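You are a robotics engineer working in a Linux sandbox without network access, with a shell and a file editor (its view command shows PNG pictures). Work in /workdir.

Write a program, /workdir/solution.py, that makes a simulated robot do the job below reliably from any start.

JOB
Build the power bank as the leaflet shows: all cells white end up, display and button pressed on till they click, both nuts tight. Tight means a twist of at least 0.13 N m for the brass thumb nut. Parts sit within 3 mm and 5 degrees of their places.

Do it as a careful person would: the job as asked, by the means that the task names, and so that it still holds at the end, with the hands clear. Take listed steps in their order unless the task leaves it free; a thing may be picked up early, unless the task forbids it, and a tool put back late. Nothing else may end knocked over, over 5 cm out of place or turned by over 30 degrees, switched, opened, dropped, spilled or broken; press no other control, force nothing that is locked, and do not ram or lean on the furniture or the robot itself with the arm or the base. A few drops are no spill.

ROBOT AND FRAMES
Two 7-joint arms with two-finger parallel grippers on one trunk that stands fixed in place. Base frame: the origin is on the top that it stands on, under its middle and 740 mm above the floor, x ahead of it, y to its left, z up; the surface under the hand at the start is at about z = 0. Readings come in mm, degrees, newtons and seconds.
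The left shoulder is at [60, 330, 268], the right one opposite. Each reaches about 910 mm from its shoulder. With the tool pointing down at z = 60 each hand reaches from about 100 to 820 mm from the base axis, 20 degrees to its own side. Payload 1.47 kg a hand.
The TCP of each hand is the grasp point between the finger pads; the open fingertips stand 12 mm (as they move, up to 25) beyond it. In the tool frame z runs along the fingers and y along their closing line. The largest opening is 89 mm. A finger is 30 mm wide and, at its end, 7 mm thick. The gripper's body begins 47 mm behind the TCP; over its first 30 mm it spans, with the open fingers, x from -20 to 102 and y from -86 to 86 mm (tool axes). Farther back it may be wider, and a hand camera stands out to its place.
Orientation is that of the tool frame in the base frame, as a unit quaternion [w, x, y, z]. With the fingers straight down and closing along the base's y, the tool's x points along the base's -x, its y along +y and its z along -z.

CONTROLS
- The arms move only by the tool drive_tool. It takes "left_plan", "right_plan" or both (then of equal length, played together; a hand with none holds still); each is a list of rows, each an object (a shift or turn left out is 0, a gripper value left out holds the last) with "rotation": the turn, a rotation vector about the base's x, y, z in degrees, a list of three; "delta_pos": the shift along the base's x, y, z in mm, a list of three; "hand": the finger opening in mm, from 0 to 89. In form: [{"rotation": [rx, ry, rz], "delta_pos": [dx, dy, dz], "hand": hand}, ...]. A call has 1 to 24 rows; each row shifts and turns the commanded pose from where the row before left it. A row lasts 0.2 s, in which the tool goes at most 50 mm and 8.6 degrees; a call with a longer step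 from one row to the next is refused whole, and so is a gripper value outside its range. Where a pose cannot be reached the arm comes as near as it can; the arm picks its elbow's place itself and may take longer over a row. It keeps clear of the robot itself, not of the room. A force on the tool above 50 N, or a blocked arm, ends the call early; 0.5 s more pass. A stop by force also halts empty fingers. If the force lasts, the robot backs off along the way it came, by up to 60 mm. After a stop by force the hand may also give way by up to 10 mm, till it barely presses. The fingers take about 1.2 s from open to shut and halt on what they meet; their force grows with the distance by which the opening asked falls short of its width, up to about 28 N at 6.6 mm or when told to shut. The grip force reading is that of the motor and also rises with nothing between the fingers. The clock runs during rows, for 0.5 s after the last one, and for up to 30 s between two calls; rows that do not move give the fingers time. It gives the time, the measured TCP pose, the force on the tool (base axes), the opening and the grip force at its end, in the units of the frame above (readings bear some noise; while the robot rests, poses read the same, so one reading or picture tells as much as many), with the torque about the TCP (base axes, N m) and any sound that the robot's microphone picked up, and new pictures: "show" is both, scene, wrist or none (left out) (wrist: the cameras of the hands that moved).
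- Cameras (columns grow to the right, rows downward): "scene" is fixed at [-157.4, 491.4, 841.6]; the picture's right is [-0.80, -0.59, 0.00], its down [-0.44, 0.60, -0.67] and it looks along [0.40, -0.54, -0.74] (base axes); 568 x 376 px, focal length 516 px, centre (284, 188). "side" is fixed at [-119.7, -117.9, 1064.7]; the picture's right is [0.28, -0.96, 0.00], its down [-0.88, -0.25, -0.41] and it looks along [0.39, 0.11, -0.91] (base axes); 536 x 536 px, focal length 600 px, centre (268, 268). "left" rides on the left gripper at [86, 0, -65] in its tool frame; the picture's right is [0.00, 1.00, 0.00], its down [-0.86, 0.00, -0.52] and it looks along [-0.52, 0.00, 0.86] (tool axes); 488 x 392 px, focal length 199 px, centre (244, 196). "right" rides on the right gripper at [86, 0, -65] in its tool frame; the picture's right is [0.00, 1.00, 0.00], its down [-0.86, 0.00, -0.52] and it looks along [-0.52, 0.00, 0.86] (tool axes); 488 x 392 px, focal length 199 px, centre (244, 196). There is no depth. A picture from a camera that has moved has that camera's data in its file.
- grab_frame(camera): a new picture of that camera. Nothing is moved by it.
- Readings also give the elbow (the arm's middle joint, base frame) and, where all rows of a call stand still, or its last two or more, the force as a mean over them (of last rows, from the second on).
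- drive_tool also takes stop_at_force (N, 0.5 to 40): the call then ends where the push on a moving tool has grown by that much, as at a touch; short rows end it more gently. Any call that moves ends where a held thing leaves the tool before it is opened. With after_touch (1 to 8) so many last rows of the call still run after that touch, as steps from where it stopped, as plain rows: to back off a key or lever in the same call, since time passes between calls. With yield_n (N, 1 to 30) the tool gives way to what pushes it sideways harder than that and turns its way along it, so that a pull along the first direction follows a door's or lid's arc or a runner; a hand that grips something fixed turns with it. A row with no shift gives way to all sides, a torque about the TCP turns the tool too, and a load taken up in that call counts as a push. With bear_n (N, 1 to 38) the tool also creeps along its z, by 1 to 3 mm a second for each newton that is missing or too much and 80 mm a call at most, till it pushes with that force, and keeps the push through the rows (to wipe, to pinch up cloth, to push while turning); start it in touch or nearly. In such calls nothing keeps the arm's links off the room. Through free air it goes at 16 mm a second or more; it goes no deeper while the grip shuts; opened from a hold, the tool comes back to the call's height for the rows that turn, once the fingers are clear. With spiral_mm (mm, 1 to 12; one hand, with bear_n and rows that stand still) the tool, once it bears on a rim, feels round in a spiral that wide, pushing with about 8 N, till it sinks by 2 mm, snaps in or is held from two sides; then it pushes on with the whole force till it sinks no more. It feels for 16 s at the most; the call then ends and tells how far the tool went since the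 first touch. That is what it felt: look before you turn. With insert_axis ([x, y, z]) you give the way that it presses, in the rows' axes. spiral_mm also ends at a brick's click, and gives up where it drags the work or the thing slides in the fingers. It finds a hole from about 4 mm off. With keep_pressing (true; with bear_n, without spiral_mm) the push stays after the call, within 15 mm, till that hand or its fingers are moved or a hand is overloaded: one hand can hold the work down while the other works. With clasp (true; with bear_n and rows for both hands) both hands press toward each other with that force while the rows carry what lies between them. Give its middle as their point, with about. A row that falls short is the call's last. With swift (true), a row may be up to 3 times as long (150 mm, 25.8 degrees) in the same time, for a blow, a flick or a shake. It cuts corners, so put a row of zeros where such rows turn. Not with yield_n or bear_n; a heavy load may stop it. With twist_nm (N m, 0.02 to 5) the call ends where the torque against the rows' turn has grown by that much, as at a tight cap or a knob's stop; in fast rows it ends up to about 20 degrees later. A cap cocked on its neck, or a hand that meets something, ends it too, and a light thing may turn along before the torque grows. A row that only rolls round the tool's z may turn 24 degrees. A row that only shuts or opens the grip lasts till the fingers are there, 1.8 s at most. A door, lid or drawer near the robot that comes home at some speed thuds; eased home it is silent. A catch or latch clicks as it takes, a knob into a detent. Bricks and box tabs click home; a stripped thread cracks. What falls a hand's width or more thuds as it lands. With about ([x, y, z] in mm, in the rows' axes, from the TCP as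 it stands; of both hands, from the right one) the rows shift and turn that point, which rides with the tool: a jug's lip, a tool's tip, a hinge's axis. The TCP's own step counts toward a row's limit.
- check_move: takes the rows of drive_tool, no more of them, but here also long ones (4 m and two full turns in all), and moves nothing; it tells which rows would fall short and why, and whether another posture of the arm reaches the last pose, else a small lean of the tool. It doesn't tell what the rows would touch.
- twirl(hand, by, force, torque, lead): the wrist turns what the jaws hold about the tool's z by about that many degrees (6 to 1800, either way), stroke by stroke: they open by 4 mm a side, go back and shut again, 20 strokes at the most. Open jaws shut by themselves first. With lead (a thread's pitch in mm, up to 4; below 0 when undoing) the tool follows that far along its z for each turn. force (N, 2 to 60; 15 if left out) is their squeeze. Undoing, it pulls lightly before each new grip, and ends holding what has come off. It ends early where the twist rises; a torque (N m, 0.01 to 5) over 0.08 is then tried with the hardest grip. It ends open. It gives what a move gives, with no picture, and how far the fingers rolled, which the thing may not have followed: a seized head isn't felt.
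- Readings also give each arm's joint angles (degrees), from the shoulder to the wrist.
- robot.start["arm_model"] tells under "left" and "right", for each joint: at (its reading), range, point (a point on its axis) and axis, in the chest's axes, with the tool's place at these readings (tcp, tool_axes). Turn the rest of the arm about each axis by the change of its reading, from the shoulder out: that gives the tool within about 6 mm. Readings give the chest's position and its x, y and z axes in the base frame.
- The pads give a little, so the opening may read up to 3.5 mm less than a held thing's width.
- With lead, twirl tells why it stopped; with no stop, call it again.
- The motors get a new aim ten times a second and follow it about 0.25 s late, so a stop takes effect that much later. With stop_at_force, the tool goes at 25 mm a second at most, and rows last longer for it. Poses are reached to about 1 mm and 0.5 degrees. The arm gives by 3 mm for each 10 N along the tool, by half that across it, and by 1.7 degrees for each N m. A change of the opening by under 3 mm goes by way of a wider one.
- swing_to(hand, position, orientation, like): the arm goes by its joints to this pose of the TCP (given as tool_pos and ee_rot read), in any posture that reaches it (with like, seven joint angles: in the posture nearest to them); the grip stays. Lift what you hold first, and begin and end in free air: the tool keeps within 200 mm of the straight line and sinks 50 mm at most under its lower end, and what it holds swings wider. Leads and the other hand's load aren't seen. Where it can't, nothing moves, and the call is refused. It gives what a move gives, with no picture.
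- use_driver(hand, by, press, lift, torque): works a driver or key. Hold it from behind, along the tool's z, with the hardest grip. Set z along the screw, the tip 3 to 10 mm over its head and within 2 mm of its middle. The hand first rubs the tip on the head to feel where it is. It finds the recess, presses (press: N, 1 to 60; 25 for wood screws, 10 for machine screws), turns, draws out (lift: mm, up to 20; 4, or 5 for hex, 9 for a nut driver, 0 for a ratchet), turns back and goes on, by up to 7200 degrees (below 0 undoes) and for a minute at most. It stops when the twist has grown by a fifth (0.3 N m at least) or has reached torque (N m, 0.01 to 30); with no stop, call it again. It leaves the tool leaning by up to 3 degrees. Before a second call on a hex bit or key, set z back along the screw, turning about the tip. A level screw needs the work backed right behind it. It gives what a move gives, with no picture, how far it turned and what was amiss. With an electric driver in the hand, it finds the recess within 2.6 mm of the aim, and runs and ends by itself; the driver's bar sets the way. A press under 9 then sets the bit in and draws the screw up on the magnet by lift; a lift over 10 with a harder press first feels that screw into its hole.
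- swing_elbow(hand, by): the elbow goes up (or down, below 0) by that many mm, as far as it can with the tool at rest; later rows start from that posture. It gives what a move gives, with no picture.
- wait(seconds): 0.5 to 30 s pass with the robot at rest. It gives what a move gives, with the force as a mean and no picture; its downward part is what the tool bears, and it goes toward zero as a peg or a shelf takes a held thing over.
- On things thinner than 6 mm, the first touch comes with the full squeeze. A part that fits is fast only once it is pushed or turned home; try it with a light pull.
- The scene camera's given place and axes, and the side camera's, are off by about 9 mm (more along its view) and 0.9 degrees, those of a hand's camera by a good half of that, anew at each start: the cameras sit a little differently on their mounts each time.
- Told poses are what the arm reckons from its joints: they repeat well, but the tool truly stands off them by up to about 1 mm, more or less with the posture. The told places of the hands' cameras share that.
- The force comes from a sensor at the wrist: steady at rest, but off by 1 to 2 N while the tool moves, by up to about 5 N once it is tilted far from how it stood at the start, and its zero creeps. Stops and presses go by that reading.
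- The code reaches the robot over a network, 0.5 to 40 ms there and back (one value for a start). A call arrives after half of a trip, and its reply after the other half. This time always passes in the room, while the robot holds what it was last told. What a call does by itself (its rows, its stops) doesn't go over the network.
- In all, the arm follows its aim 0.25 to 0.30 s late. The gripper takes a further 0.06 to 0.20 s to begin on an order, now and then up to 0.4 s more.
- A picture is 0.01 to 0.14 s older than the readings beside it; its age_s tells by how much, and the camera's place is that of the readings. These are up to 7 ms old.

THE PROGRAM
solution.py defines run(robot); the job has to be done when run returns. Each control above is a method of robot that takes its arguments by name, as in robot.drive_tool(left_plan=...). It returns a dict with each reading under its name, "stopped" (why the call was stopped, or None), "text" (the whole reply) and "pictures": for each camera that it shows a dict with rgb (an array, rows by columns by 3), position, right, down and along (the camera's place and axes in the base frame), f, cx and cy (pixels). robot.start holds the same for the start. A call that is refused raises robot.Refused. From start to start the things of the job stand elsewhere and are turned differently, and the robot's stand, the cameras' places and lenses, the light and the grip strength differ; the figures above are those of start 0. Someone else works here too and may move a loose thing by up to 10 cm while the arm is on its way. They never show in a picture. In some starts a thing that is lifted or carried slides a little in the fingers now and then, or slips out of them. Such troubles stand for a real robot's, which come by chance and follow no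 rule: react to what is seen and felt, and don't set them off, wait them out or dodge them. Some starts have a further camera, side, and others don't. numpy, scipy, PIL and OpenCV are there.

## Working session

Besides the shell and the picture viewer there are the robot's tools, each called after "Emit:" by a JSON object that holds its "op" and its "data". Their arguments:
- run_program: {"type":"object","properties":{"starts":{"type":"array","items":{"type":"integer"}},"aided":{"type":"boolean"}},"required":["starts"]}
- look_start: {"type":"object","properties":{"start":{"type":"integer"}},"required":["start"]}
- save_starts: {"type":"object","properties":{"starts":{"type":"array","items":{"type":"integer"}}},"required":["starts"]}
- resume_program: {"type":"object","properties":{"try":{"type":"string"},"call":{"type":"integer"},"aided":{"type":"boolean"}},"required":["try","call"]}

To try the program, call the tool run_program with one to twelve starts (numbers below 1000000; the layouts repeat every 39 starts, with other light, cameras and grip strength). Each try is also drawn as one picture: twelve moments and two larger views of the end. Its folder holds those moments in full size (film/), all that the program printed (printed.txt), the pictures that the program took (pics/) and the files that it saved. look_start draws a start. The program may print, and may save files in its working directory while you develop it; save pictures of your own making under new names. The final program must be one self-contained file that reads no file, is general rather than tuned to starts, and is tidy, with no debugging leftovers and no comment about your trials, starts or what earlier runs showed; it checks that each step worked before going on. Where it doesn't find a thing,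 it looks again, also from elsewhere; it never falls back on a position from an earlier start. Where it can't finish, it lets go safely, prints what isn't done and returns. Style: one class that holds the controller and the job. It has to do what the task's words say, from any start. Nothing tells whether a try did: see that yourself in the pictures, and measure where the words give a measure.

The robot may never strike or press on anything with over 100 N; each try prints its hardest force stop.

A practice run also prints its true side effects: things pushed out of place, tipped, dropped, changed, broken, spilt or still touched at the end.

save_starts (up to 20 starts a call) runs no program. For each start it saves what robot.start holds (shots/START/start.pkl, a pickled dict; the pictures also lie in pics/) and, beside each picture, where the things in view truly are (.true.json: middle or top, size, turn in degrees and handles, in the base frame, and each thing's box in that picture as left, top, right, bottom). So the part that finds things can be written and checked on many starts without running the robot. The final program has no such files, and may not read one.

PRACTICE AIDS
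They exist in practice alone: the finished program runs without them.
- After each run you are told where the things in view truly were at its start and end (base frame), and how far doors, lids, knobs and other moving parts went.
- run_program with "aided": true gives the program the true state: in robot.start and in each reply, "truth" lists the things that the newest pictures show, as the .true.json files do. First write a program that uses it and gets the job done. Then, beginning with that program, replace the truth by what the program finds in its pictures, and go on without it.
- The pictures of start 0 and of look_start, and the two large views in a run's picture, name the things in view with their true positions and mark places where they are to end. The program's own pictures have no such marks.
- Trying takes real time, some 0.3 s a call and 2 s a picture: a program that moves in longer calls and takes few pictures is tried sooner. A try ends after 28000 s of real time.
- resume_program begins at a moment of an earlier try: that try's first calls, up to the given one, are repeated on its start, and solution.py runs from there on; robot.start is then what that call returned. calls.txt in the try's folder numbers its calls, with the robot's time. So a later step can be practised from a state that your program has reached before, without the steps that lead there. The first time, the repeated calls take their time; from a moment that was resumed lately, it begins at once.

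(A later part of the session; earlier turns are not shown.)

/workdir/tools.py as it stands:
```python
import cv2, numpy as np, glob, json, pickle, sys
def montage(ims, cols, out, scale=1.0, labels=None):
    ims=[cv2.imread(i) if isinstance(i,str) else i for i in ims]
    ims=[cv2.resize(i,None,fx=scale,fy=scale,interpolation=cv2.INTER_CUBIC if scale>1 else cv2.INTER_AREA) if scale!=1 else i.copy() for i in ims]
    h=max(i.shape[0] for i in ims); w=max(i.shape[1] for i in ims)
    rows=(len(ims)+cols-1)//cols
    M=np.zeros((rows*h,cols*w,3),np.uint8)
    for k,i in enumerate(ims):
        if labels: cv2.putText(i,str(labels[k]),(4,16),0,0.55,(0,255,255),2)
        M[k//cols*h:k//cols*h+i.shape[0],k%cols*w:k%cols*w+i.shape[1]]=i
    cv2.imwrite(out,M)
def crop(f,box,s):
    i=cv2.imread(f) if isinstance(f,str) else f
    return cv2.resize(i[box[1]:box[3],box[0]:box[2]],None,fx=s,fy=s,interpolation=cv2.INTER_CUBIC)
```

```bash
cd /workdir; cat runs/004_start0/printed.txt | cut -c1-150; ls runs/004_start0/pics/*.png | wc -l
```

```text
left t 2.0 err [-0.5  0.6  0.1] [-0.1  0.   0.1] [53.8, -64.2, -35.9, 122.8, -34.7, 112.1, -158.3]
right t 3.4 err [-0.2 -1.  -0.4] [0. 0. 0.] [32.1, -19.4, -3.1, 132.8, -1.1, 66.5, -150.4]
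right t 5.1 err [0.1 0.9 0.7] [-0.1  0.  -0.2] [29.3, 12.5, -8.4, 131.0, 13.6, 66.8, -167.9]
orange ['white spacer', 'blue control board', 'silver case'] 16
right t 6.7 err [ 0.3 -0.1  0.2] [0.2 0.  0.1] [32.5, -21.6, -0.8, 162.8, -0.2, 38.7, -148.2]
orange ['white spacer', 'blue control board', 'silver case'] 16
right t 8.1 err [-0.1 -0.1 -1. ] [-0.   0.1  0.4] [26.9, 13.2, -11.0, 121.4, 8.6, 66.6, -169.5]
cell ['white spacer', 'blue control board', 'silver case'] 16
right t 9.7 err [0.5 1.2 1.5] [-0.1 -0.3  0. ] [-1.7, 15.3, 6.8, 132.9, 0.9, 62.6, -175.3]
nut ['white spacer', 'blue control board', 'silver case'] 16
right t 11.3 err [-0.8 -1.4 -0.7] [ 0.1  0.3 -0.1] [4.9, -12.2, 1.9, 164.6, 1.2, 28.0, -174.3]
nut ['white spacer', 'blue control board', 'silver case'] 16
STOP stopped in row 1 (right hand): the arm was blocked (forearm on something outside); the commanded pose is now the measured one
right t 12.7 err [-175.7   49.    14.8] [ -0.6 -30.6  -0.4] [38.5, -14.0, -36.2, 163.9, -17.6, 29.3, -160.8]
disp ['white spacer', 'blue control board', 'silver case'] 16
STOP stopped in row 4 (right hand): the arm was blocked (forearm on something outside); the commanded pose is now the measured one
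right t 14.5 err [-49.6  14.7  -2.3] [-1.4  3.6  0.4] [96.6, -7.2, -99.4, 150.6, -20.3, 24.2, -165.3]
disp ['white spacer', 'blue control board', 'silver case'] 16
STOP stopped in row 1 (right hand): the arm was blocked (forearm on something outside); the commanded pose is now the measured one
right t 16.3 err [ 39.3 -25.9 -86.5] [-0.6 -0.1  0.8] [76.3, -5.5, -77.0, 151.5, -16.9, 25.3, -167.3]
STOP stopped in row 2 (right hand): the arm was blocked (forearm on something outside); the commanded pose is now the measured one
right t 17.2 err [186.6  61.5 -11.7] [-19.7 -30.2  57.1] [73.0, -7.8, -74.7, 152.1, -19.2, 28.0, -163.5]
holder ['white spacer', 'blue control board', 'silver case'] 16
STOP stopped in row 2 (right hand): the arm was blocked (forearm on something outside); the commanded pose is now the measured one
right t 18.0 err [198.3  37.6 -25.7] [-3.9 -1.6 58.7] [71.2, -8.2, -72.1, 152.5, -21.7, 28.5, -160.7]
holder ['white spacer', 'blue control board', 'silver case'] 16
STOP stopped in row 2 (right hand): the arm was blocked (forearm on something outside); the commanded pose is now the measured one
right t 19.6 err [ 120.5 -112.4 -108.5] [-3.1 -3.  -1. ] [71.3, -8.0, -69.7, 152.7, -22.4, 29.1, -157.9]
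STOP stopped in row 2 (right hand): the arm was blocked (forearm on something outside); the commanded pose is now the measured one
right t 21.4 err [ 161.9 -148.9  -11.4] [  2.2 -31.9 -17.6] [65.5, -8.0, -61.1, 153.1, -20.4, 32.3, -158.9]
green ['white spacer', 'blue control board', 'silver case'] 16
STOP stopped in row 2 (right hand): the arm was blocked (forearm on something outside); the commanded pose is now the measured one
right t 22.2 err [ 204.5 -124.7  -57.4] [ -4.2  -0.6 -18.2] [64.1, -10.2, -58.9, 154.3, -23.7, 33.8, -156.1]
green ['white spacer', 'blue control board', 'silver case'] 16
STOP stopped in row 2 (right hand): the arm was blocked (forearm on something outside); the commanded pose is now the measured one
right t 23.9 err [  94.  -182.7 -137.9] [ -4.3  -2.2 -57.2] [65.3, -9.6, -57.5, 154.1, -23.1, 34.2, -155.1]
right t 27.1 err [-0.6  1.3  0.2] [ 0.2 -0.  -0.1] [24.0, 40.0, 54.5, 94.7, -32.9, 95.1, -175.2]
base ['white spacer', 'blue control board', 'silver case'] 16
right t 28.7 err [-0.1 -0.9  0.4] [-0.3 -0.2  0.4] [-33.3, 34.4, 97.9, 133.7, -41.0, 59.3, -173.1]
base ['white spacer', 'blue control board', 'silver case'] 16
STOP stopped in row 4 (right hand): the arm was blocked (forearm on something outside); the commanded pose is now the measured one
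right t 30.7 err [-0.8 18.  -1.3] [-13.    1.2   0.5] [-39.2, 44.1, 101.5, 139.6, -53.2, 52.4, -166.6]
base ['white spacer', 'blue control board', 'silver case'] 16
right t 33.3 err [-0.4  0.3  0. ] [0.  0.  0.1] [-49.0, 31.5, 111.2, 130.6, -32.3, 65.8, -120.0]
right t 34.8 err [ 0.9 -0.2 -0.2] [-0.2  0.1 -0.3] [-4.5, 49.8, 61.2, 84.8, -28.6, 86.3, -132.6]
case ['white spacer', 'blue control board', 'silver case'] 16
STOP stopped in row 5 (right hand): the arm was blocked; the commanded pose is now the measured one
right t 36.3 err [ 90.2 160.4 -34.5] [-1.4 11.6  7.7] [-50.8, 26.1, 91.2, 124.3, -21.5, 68.4, -134.8]
left t 38.5 err [-0.3  0.7 -0.3] [0. 0. 0.] [69.4, -41.9, -35.6, 142.1, -23.7, 75.4, -132.3]
left t 40.1 err [ 0.3 -0.2 -0.3] [ 0.2  0.  -0.2] [76.6, 15.2, -57.4, 128.4, 21.7, 75.8, -175.0]
board ['white spacer', 'blue control board', 'silver case'] 16
left t 41.7 err [-0.3  0.  -0.2] [-0.5 -0.1  0.1] [68.2, -34.5, -37.6, 162.2, -26.8, 49.3, -126.0]
board ['white spacer', 'blue control board', 'silver case'] 16
left t 43.5 err [-0.3 -0.2  0.1] [-0.   0.1 -0.1] [36.9, 31.4, -21.9, 106.7, 19.4, 76.0, -175.4]
lid ['white spacer', 'blue control board', 'silver case'] 16
left t 45.1 err [-0.1  0.4 -0.1] [ 0.1 -0.2  0.2] [49.0, 1.8, -24.9, 143.6, 1.0, 34.6, -156.5]
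lid ['white spacer', 'blue control board', 'silver case'] 16
left t 48.4 err [ 0.3 -1.3  0.1] [ 0.3 -0.2 -0.1] [125.3, -103.9, -49.9, 146.5, -62.4, 123.3, -175.1]
left t 49.4 err [-6.2  4.9 38.3] [ 0.2  0.  -0.1] [126.2, -115.8, -57.0, 150.7, -74.0, 128.5, -175.4]
board ['white spacer', 'blue control board', 'silver case'] 16
left t 50.5 err [ 0.7  0.4 -0.2] [ 0.2 -0.1 -0. ] [115.9, -104.1, -61.5, 163.3, -66.3, 111.7, -169.8]
rack ['white spacer', 'blue control board', 'silver case'] 16
left t 53.7 err [ 0.1 -0.6  1.1] [-0.2 -0.5  0.3] [91.5, -88.2, -42.4, 145.9, -47.2, 112.5, -112.5]
STOP stopped in row 2 (right hand): the arm was blocked (forearm on something outside); the commanded pose is now the measured one
right t 54.5 err [-10.1 202.3 106.6] [-1.3 11.3  8.3] [-51.0, 26.2, 91.7, 124.4, -21.8, 68.3, -134.9]
STOP stopped in row 2 (right hand): the arm was blocked (forearm on something outside); the commanded pose is now the measured one
right t 55.3 err [-20.  202.6 131.1] [-1.3 11.   8.5] [-51.0, 26.2, 91.8, 124.6, -21.9, 68.1, -134.9]
89 88.8 [390.3, -87.8, 136.2] [0.3, 0.0, 0.0] 0.0
STOP stopped in row 2 (right hand): the arm was blocked (forearm on something outside); the commanded pose is now the measured one
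right t 63.0 err [-19.5 199.   99.6] [-1.4 10.6  8.5] [-47.4, 26.9, 86.4, 127.5, -24.6, 63.1, -134.1]
STOP stopped in row 2 (right hand): the arm was blocked (forearm on something outside); the commanded pose is now the measured one
right t 63.8 err [-20.2 200.   99.7] [-1.3 10.3  8.7] [-47.6, 26.9, 86.7, 127.7, -24.6, 62.9, -134.1]
75 74.8 [390.1, -90.2, 104.5] [0.2, 0.2, -0.1] 0.2
STOP stopped in row 2 (right hand): the arm was blocked (forearm on something outside); the commanded pose is now the measured one
right t 71.5 err [-20.5 197.3  69. ] [-1.1 10.   9.1] [-43.5, 28.3, 80.9, 130.1, -27.8, 58.1, -133.1]
STOP stopped in row 2 (right hand): the arm was blocked (forearm on something outside); the commanded pose is now the measured one
right t 72.3 err [-21.4 198.2  69.3] [-1.1  9.9  9.3] [-43.6, 28.2, 81.1, 130.3, -27.8, 58.0, -133.2]
60 59.9 [388.7, -91.9, 74.6] [0.2, 0.3, -0.1] 0.0
STOP stopped in row 2 (right hand): the arm was blocked (forearm on something outside); the commanded pose is now the measured one
right t 80.1 err [-21.7 195.5  39.6] [-0.9  9.4  9.9] [-39.4, 30.1, 75.1, 132.1, -31.7, 53.5, -132.0]
STOP stopped in row 2 (right hand): the arm was blocked (forearm on something outside); the commanded pose is now the measured one
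right t 80.9 err [-21.3 196.5  39. ] [-0.8  9.3 10. ] [-39.3, 30.2, 75.1, 132.1, -31.8, 53.3, -131.8]
50 50.1 [388.3, -93.9, 44.8] [0.0, 0.1, -0.2] 0.2
STOP stopped in row 2 (right hand): the arm was blocked (forearm on something outside); the commanded pose is now the measured one
right t 88.6 err [-21.8 192.1   9.7] [-0.7  8.8 10. ] [-35.4, 32.4, 68.9, 133.5, -36.1, 49.1, -129.9]
STOP stopped in row 2 (right hand): the arm was blocked; the commanded pose is now the measured one
right t 89.4 err [-22.5 193.4  11.1] [-0.6  8.8 10.1] [-35.4, 32.2, 69.3, 133.5, -35.9, 49.2, -129.9]
40 40.0 [387.3, -96.1, 26.5] [0.0, 0.2, 0.4] 0.5
STOP stopped in row 2 (right hand): the arm was blocked (forearm on something outside); the commanded pose is now the measured one
right t 96.1 err [-23.9 190.2  -7.9] [-0.3  8.5 10.5] [-33.3, 33.6, 65.6, 134.5, -39.0, 46.2, -128.8]
STOP stopped in row 2 (right hand): the arm was blocked (forearm on something outside); the commanded pose is now the measured one
right t 96.9 err [-24.2 191.6  -6.1] [-0.1  8.3 11. ] [-33.5, 33.5, 66.1, 134.6, -38.9, 46.1, -129.2]
30 30.0 [385.8, -98.4, 27.2] [0.0, 0.3, 0.1] 0.1
STOP stopped in row 2 (right hand): the arm was blocked (forearm on something outside); the commanded pose is now the measured one
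right t 101.2 err [-26.2 193.5  -6.9] [ 0.   8.4 11.1] [-33.3, 33.6, 66.0, 134.8, -39.0, 45.9, -129.0]
STOP stopped in row 2 (right hand): the arm was blocked; the commanded pose is now the measured one
right t 101.9 err [-27.4 194.9  -5.2] [ 0.2  8.  11.8] [-33.8, 33.4, 66.7, 135.1, -38.9, 45.6, -129.6]
20 19.9 [382.5, -95.4, 27.6] [0.6, 0.1, 0.1] 0.1
STOP stopped in row 2 (right hand): the arm was blocked; the commanded pose is now the measured one
right t 106.4 err [-27.9 194.8  -6.9] [ 0.3  8.  12. ] [-33.7, 33.5, 66.4, 135.3, -39.3, 45.2, -129.4]
STOP stopped in row 2 (right hand): the arm was blocked (forearm on something outside); the commanded pose is now the measured one
right t 107.2 err [-28.  196.   -6.3] [ 0.5  7.9 12.3] [-33.7, 33.5, 66.6, 135.3, -39.3, 45.2, -129.6]
10 10.1 [381.7, -93.5, 27.3] [0.1, 0.0, 0.5] 0.0
STOP stopped in row 2 (right hand): the arm was blocked; the commanded pose is now the measured one
right t 111.5 err [-28.3 196.5  -6.9] [ 0.6  7.8 12.8] [-33.6, 33.6, 66.5, 135.4, -39.6, 45.0, -129.9]
STOP stopped in row 2 (right hand): the arm was blocked; the commanded pose is now the measured one
right t 112.3 err [-29.1 197.1  -6.3] [ 0.7  7.7 13.1] [-33.8, 33.5, 66.8, 135.5, -39.5, 44.9, -130.1]
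0 0.0 [380.7, -92.8, 26.3] [0.4, 0.2, 0.1] 22.9
STOP stopped in row 2 (right hand): the arm was blocked; the commanded pose is now the measured one
right t 116.8 err [-30.1 196.9  -8.2] [ 0.7  7.6 13.2] [-33.7, 33.5, 66.5, 135.9, -39.9, 44.4, -130.0]
34
```

View /workdir/runs/004_start0/film.png

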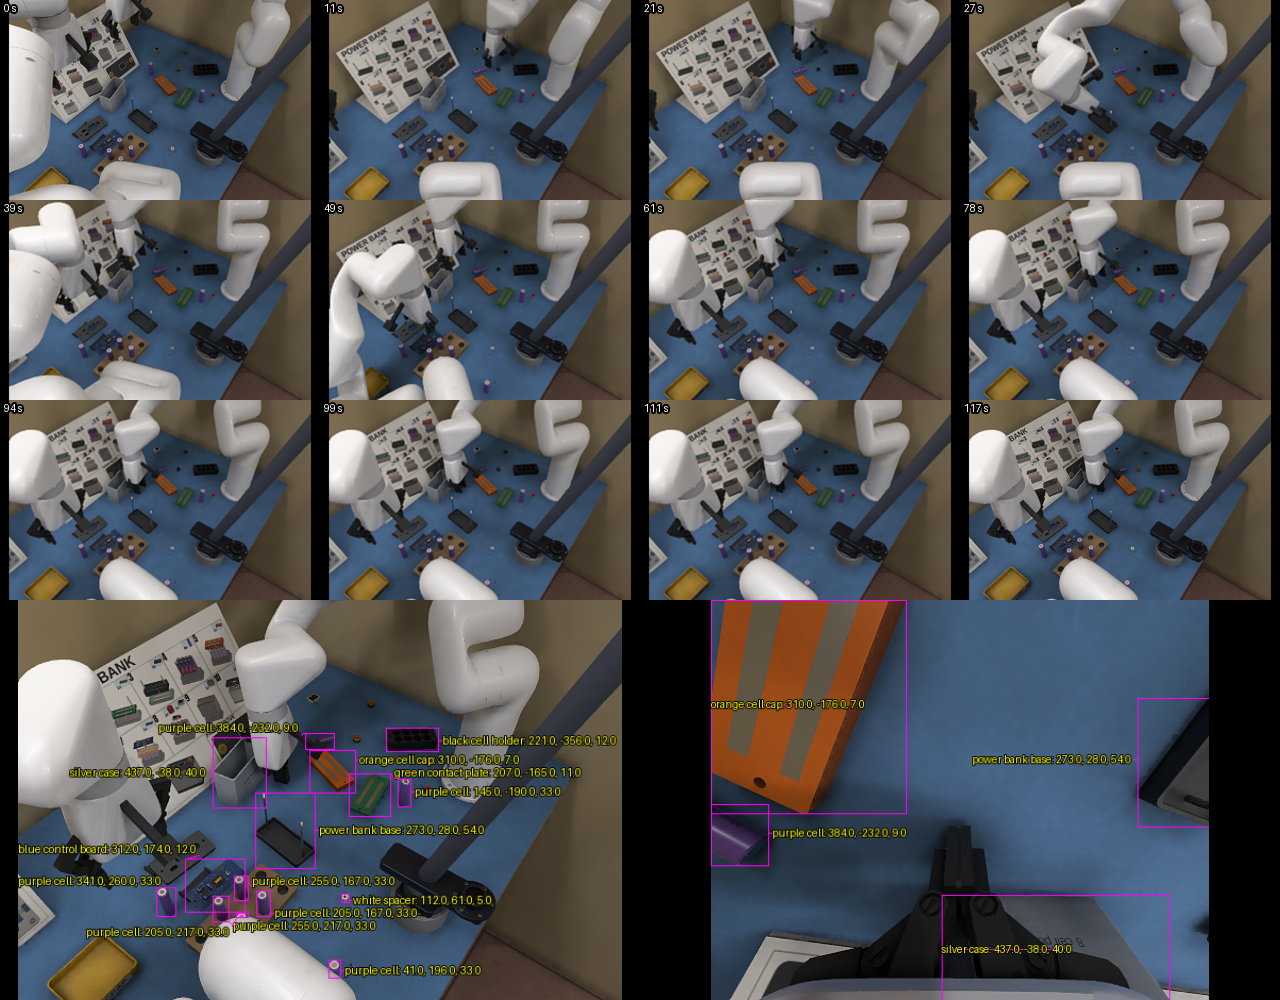

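```bash
cd /workdir; python3 -c "
from tools import *
L=sorted(glob.glob('runs/004_start0/pics/0*t.png'))[2:]
print([l[-13:-4] for l in L])
idx=[0,1,2,3,4,11,12,13,14,15,16,17,18,19,20]
montage([cv2.imread(L[i])[40:320,84:404] for i in idx[:9]],3,'v/a.png',2,[L[i][-13:-4] for i in idx])
montage([cv2.imread(L[i])[40:320,84:404] for i in idx[9:]],3,'v/b.png',2,[L[i][-13:-4] for i in idx[9:]])
"
```

```text
['005_right', '007_right', '009_right', '011_right', '014_right', '016_right', '018_right', '022_right', '024_right', '028_right', '030_right', '034_right', '036_right', '038_right', '042_right', '/047_left', '/049_left', '/052_left', '/054_left', '/058_left', '/060_left', '066_right', '073_right', '080_right', '087_right', '094_right']
```

View /workdir/v/a.png

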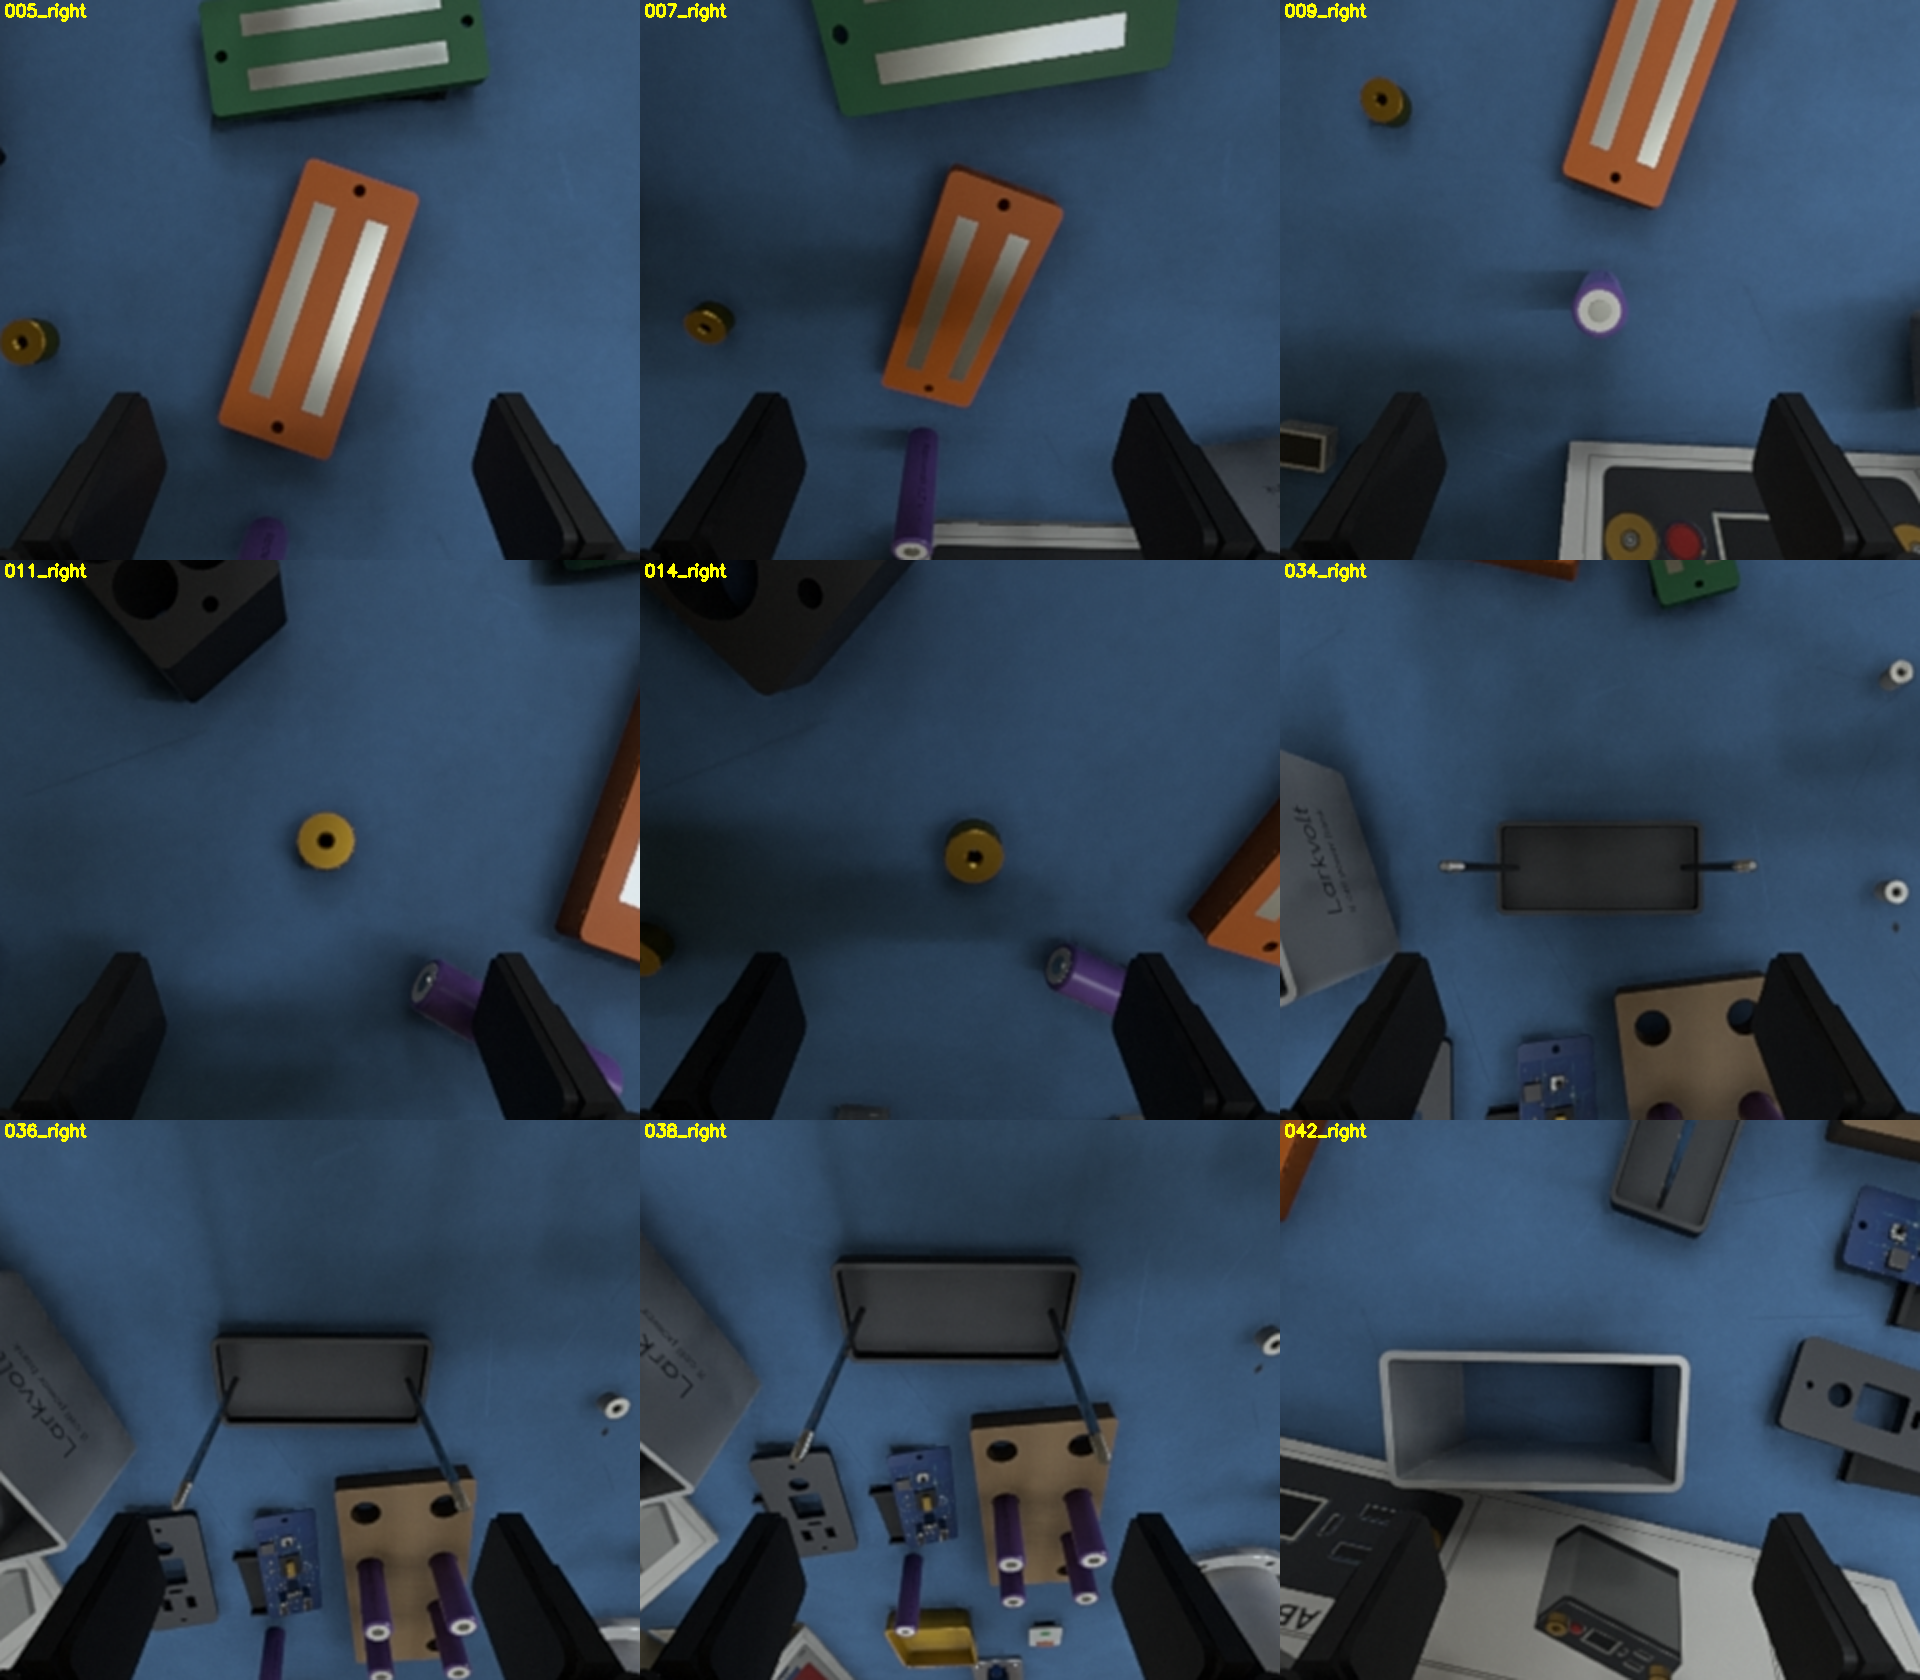

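View /workdir/v/b.png

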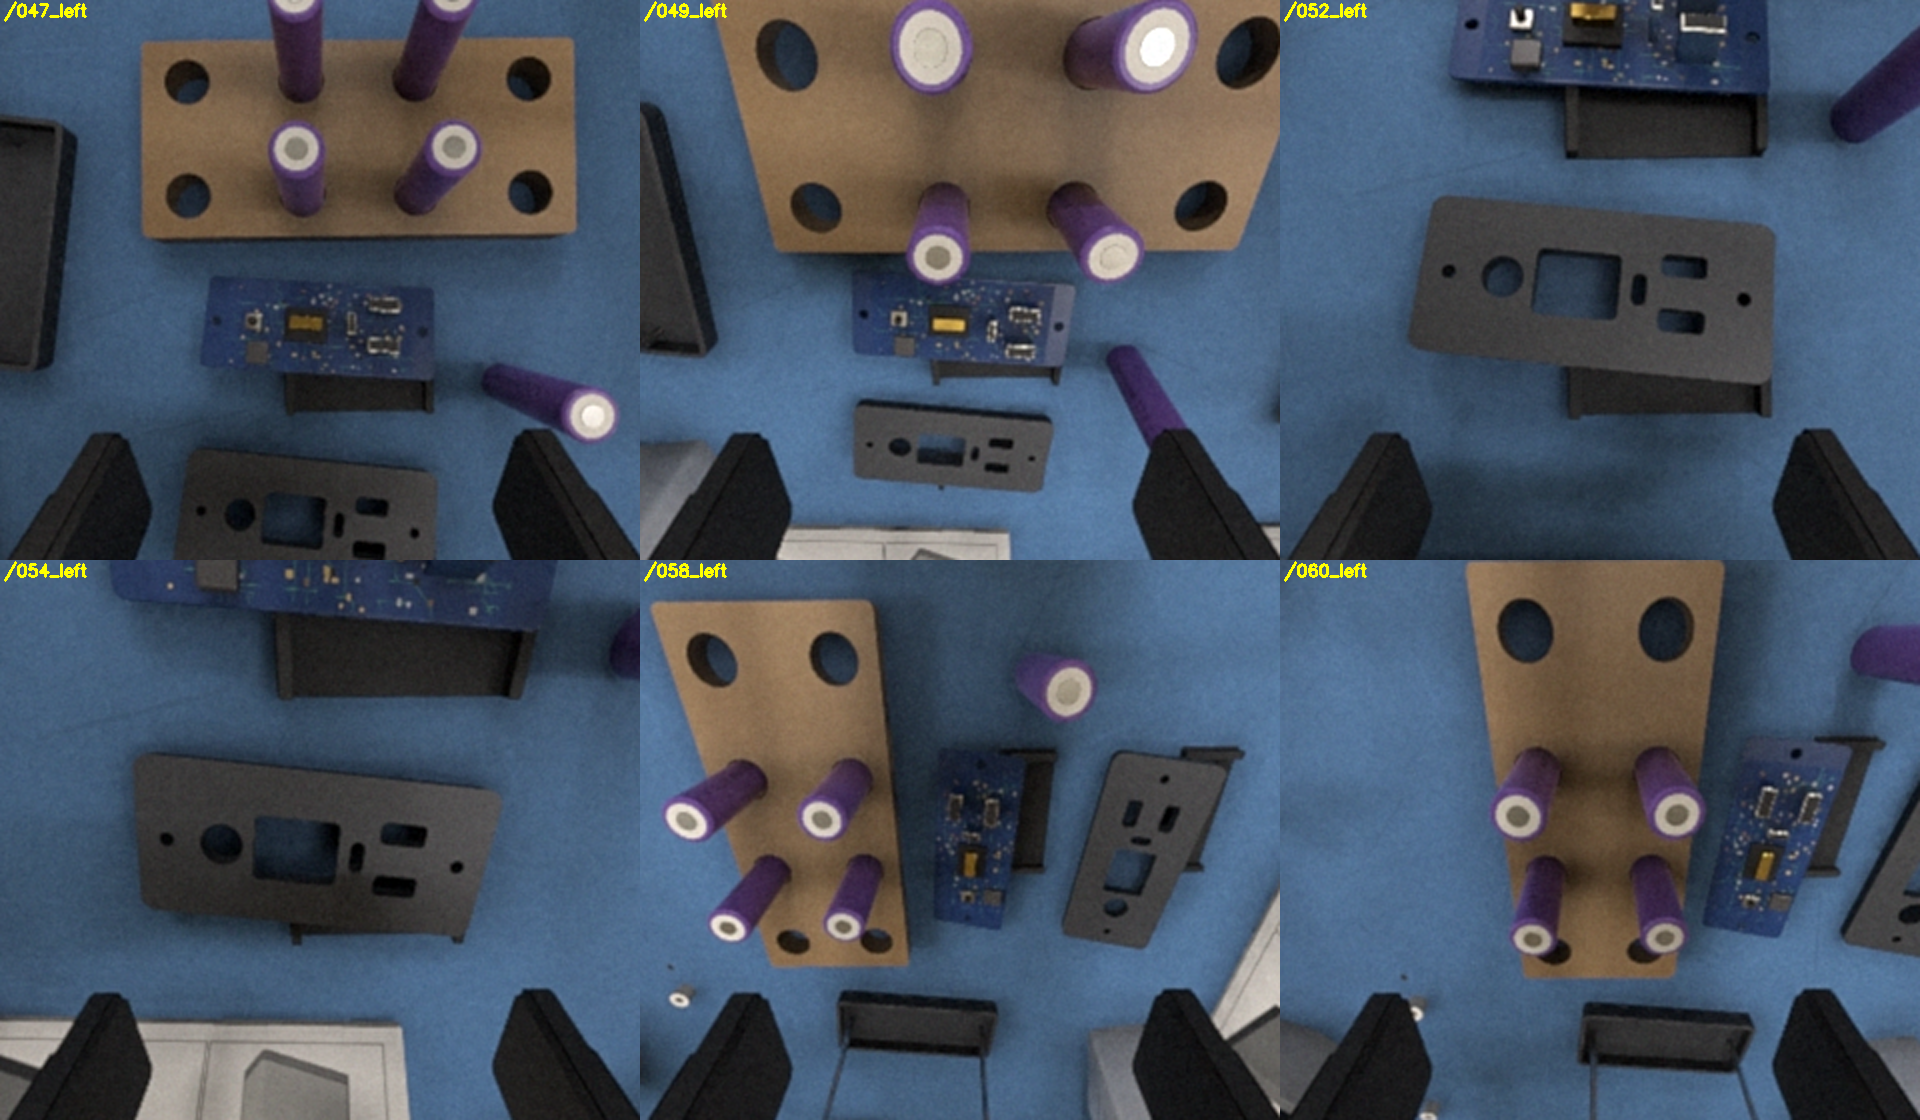

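```bash
cd /workdir; cat > kin0.py <<'E'
import numpy as np, pickle
from scipy.spatial.transform import Rotation as Rot
def load(s): return pickle.load(open(f'shots/{s}/start.pkl','rb'))
def frames(m,q,chest=(0,0,268.)):
    T=np.eye(4); T[:3,3]=chest; out=[T]
    for p,a,q0,qi in zip(m['point'],m['axis'],m['at'],q):
        a=np.array(a)/np.linalg.norm(a); R=Rot.from_rotvec(a*np.radians(qi-q0)).as_matrix()
        M=np.eye(4); M[:3,:3]=R; M[:3,3]=p-R@p; T=T@M; out.append(T)
    return out
def proj(p,X):
    d=X-p['position']; z=d@p['along']
    return np.stack([p['cx']+p['f']*(d@p['right'])/z,p['cy']+p['f']*(d@p['down'])/z],-1),z
def ray(p,u,v): 
    d=p['along']+p['right']*(u-p['cx'])/p['f']+p['down']*(v-p['cy'])/p['f']; return p['position'],d/np.linalg.norm(d)
def onz(p,u,v,z=0):
    o,d=ray(p,u,v); return o+d*(z-o[2])/d[2]
E
python3 -c "
from kin0 import *
np.set_printoptions(suppress=True,precision=2,linewidth=150)
for s in (0,5):
  S=load(s)
  for h in ('left','right'):
    m=S['arm_model'][h]; F=frames(m,[0]*7)
    print(s,h)
    print(np.array([np.r_[(F[i+1]@np.r_[m['point'][i],1])[:3],F[i+1][:3,:3]@m['axis'][i]] for i in range(7)]))
    print((F[7]@np.r_[m['tcp'],1])[:3],(F[7][:3,:3]@np.array(m['tool_axes']).T).T.ravel())
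import cv2
from tools import *
ims=[]
for s in (0,1,4,12,18,21,37,35):
    S=load(s)
    X,Y=np.meshgrid(np.arange(850,-250,-2.5),np.arange(700,-1100,-2.5),indexing='ij')
    P=np.stack([X,Y,0*X],-1); acc=np.zeros(X.shape+(3,),np.uint8)
    for c in ('scene','left','right','side'):
        p=S['pictures'][c]; uv,z=proj(p,P); uv=uv.astype(np.float32)
        w=cv2.remap(p['rgb'][...,::-1].copy(),uv[...,0],uv[...,1],1); w[z<0]=0
        blue=(w[...,0].astype(int)>w[...,2]*1.4)&(w[...,0]>40)
        e=acc.sum(-1)==0
        acc[e]=w[e]//2; acc[blue]=w[blue]
    for y in range(600,-1100,-100): 
        u=int((700-y)/2.5); cv2.line(acc,(u,0),(u,440),(0,255,255) if y==0 else (90,90,90),1)
    for x in range(800,-250,-100): 
        u=int((850-x)/2.5); cv2.line(acc,(0,u),(720,u),(0,255,255) if x==0 else (90,90,90),1)
    ims.append(acc)
montage(ims,2,'v/a.png',1,(0,1,4,12,18,21,37,35))
"
```

```text
0 left
[[  60.    330.    268.      0.      0.     -1.  ]
 [  60.    330.    268.     -0.      1.      0.  ]
 [  60.01  330.06  561.06    0.      0.     -1.  ]
 [ 112.5   330.02  561.05   -0.      1.      0.  ]
 [  35.01  329.95  903.54    0.      0.     -1.  ]
 [  35.01  329.95  903.54   -0.      1.     -0.  ]
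 [ -41.05  329.95 1000.57    0.      0.     -1.  ]]
[ -41.08  329.84 1150.37] [-1. -0. -0.  0. -1. -0. -0. -0.  1.]
0 right
[[  60.   -330.    268.      0.      0.      1.  ]
 [  60.   -330.    268.      0.      1.     -0.  ]
 [  60.01 -330.06  561.03   -0.     -0.      1.  ]
 [ 112.5  -329.98  561.09    0.      1.     -0.  ]
 [  35.07 -330.02  903.63    0.      0.      1.  ]
 [  35.07 -330.02  903.63    0.      1.     -0.  ]
 [ -40.89 -329.93 1000.68    0.      0.      1.  ]]
[ -40.87 -329.9  1150.38] [-1.  0.  0. -0. -1.  0.  0.  0.  1.]
5 left
[[  60.    330.    268.      0.      0.     -1.  ]
 [  60.    330.    268.      0.      1.      0.  ]
 [  60.01  329.96  560.98    0.     -0.     -1.  ]
 [ 112.5   329.98  561.01    0.      1.     -0.  ]
 [  34.96  329.96  903.5    -0.     -0.     -1.  ]
 [  34.96  329.96  903.5     0.      1.     -0.  ]
 [ -41.04  330.06 1000.57    0.     -0.     -1.  ]]
[ -41.    330.1  1150.37] [-1.  0. -0. -0. -1.  0. -0.  0.  1.]
5 right
[[  60.   -330.    268.      0.      0.      1.  ]
 [  60.   -330.    268.      0.      1.     -0.  ]
 [  59.96 -330.02  561.03   -0.     -0.      1.  ]
 [ 112.51 -330.04  561.07   -0.      1.      0.  ]
 [  35.07 -329.99  903.56   -0.      0.      1.  ]
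 [  35.07 -329.99  903.56   -0.      1.      0.  ]
 [ -40.93 -329.94 1000.5    -0.     -0.      1.  ]]
[ -40.91 -329.88 1150.3 ] [-1.  0. -0. -0. -1. -0. -0. -0.  1.]
```

View /workdir/v/a.png

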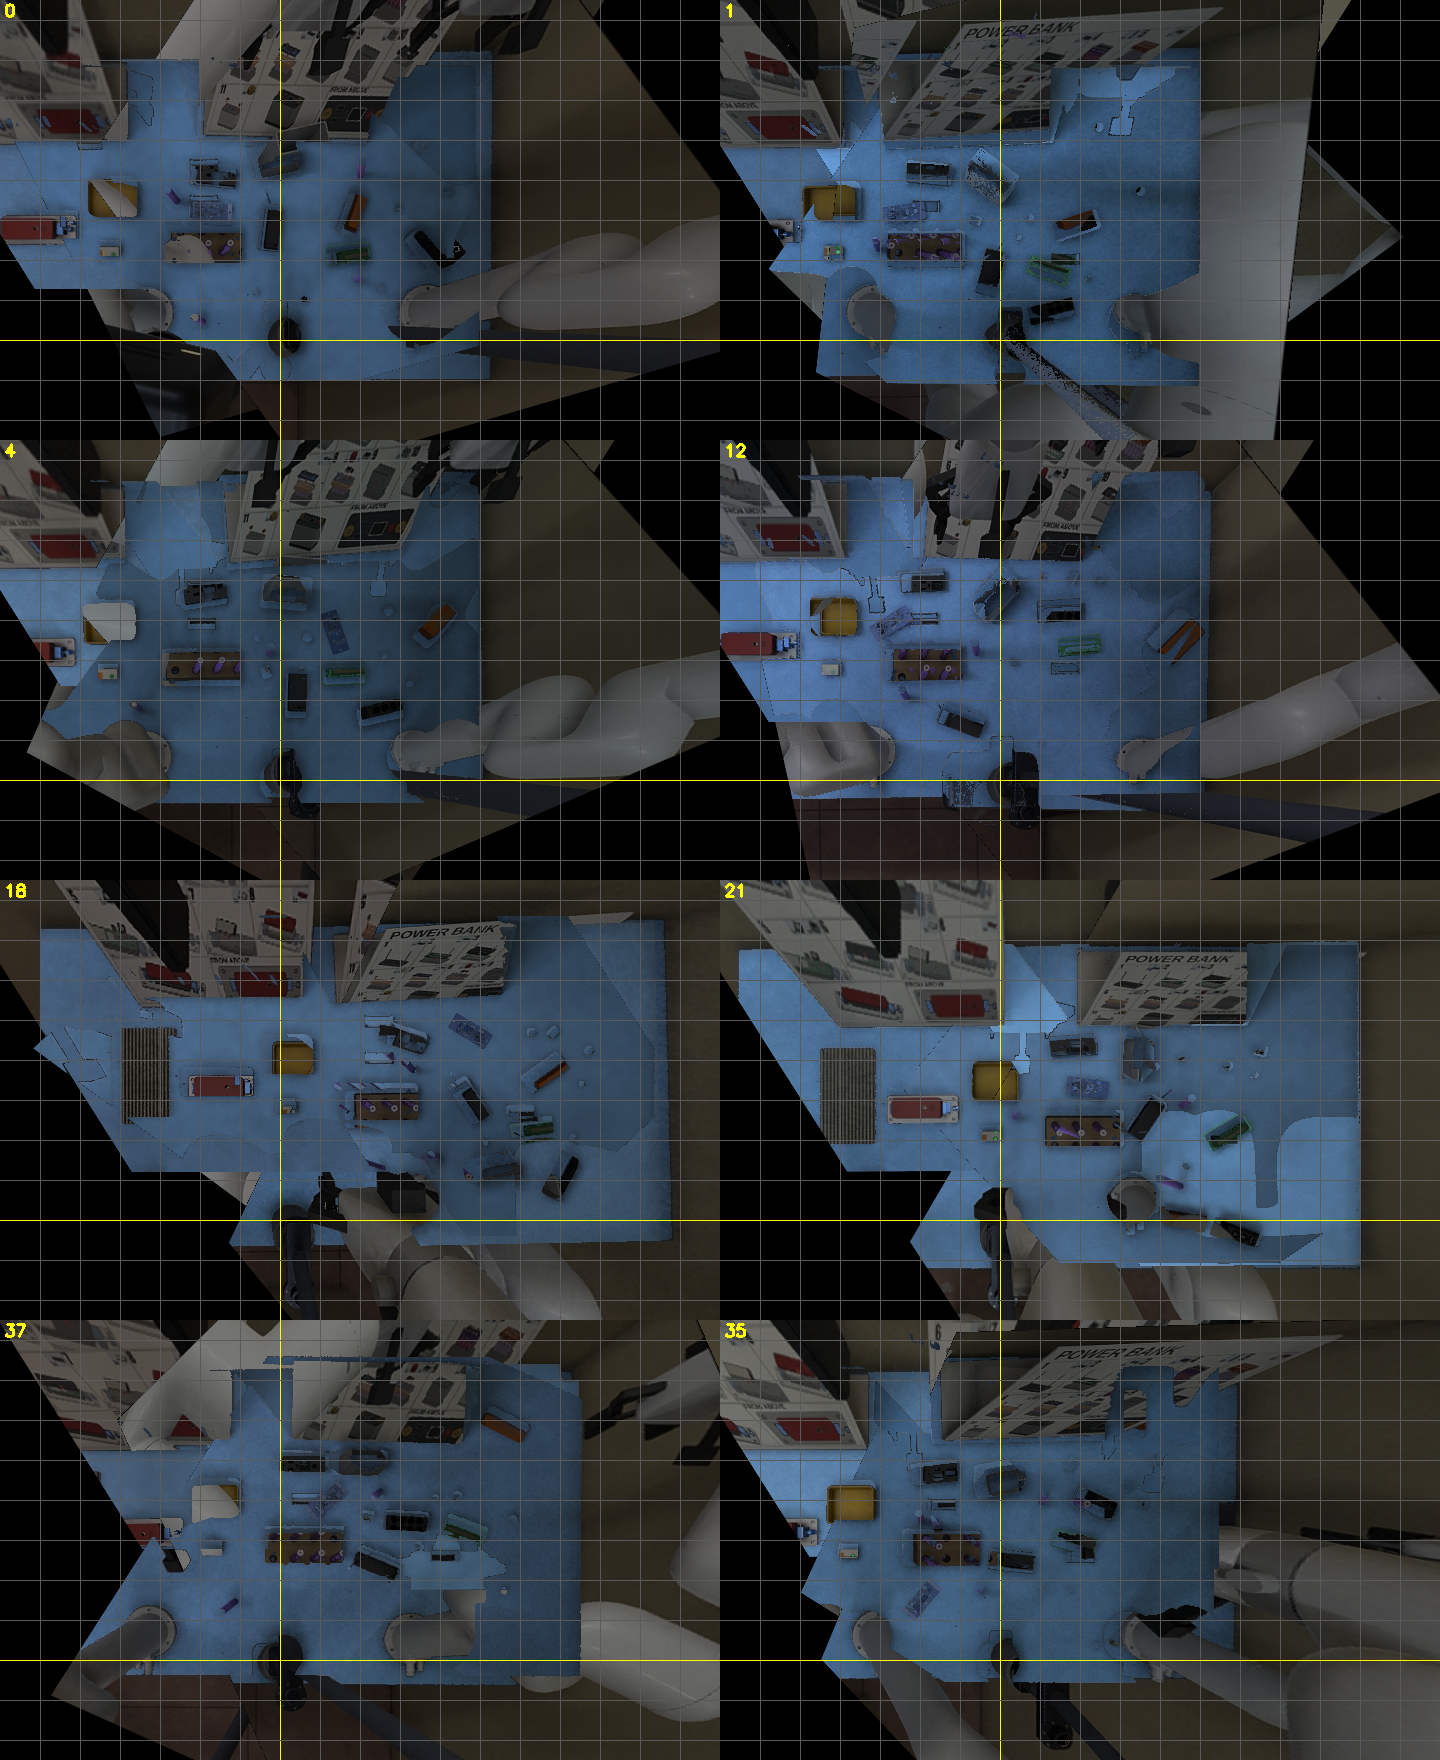

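```bash
cd /workdir; cat > carve.py <<'E'
from kin0 import *
import cv2
from tools import montage
data=[]
for s in range(39):
    S=load(s)
    for c in ('scene','side'):
        p=S['pictures'][c]; im=cv2.GaussianBlur(p['rgb'].astype(np.float32),(0,0),1)+1
        lum=im.mean(-1); br=im[lum>np.percentile(lum,88)]; wb=np.median(br/br.mean(-1,keepdims=True),0)
        im=im/wb; ch=np.log(im[...,2]/im[...,0])
        bg=((ch>0.3)|(ch<-0.27))&(lum>22)
        data.append((S,p,bg))
montage([np.where(b[...,None],p['rgb'][...,::-1]//3+np.uint8([0,0,120]),p['rgb'][...,::-1]) for S,p,b in data[:8]],4,'v/b.png',0.7)
boxes={0:(-20,230),1:(150,350),2:(190,480),3:(400,650),4:(470,800),5:(680,980),6:(830,1010),7:(960,1180)}
out={}
for h in ('right','left'):
  y0=330 if h=='left' else -330
  for k,(za,zb) in boxes.items():
    g=np.stack(np.meshgrid(np.arange(-160,240,5.),np.arange(-160,161,5.)+y0,np.arange(za,zb,5.),indexing='ij'),-1)
    X=g.reshape(-1,3); n=np.zeros(len(X)); b=n.copy()
    for S,p,bg in data:
        m=S['arm_model'][h]; T=frames(m,S[h+'_joint angles'])[k]@np.linalg.inv(frames(m,[0]*7)[k])
        uv,z=proj(p,X@T[:3,:3].T+T[:3,3]); u,v=np.round(uv).astype(int).T
        ok=(z>100)&(u>=0)&(v>=0)&(u<bg.shape[1])&(v<bg.shape[0])
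        n+=ok; b[ok]+=bg[v[ok],u[ok]]
    out[h,k]=(g-[0,y0,0],(b/np.maximum(n,1)).reshape(g.shape[:3]),n.reshape(g.shape[:3]))
pickle.dump(out,open('carve.pkl','wb'))
E
time python3 carve.py; cat > carvev.py <<'E'
import pickle,numpy as np,cv2
from tools import montage
out=pickle.load(open('carve.pkl','rb')); cols=[]
for h in ('right','left'):
  for ax in (1,0):
    im=np.zeros((1200,420,3),np.uint8)
    for k in range(8):
        g,f,n=out[h,k]; occ=(f<0.06)&(n>=8)
        P=g[occ]; u=(P[:,0]+170 if ax==1 else P[:,1]+210).astype(int); v=(1180-P[:,2]).astype(int).clip(0,1199)
        m=np.zeros(im.shape[:2],np.uint8); m[v,u]=1; m=cv2.dilate(m,np.ones((5,5)))
        im[m>0,k%3]=200
    for z in range(0,1180,50): cv2.line(im,(0,1180-z),(420,1180-z),(90,90,90)); cv2.putText(im,str(z),(0,1180-z),0,0.4,(255,255,255))
    for x in range(-150,250,50):
        u=x+(170 if ax==1 else 210); cv2.line(im,(u,0),(u,1200),(90,90,90) if x else (0,255,255)); cv2.putText(im,str(x),(u,1195),0,0.4,(255,255,255))
    cols.append(im)
montage(cols,4,'v/a.png',1,['R xz','R yz','L xz','L yz'])
E
python3 carvev.py
```

```text
real	0m24.895s
user	0m44.155s
sys	0m2.508s
```

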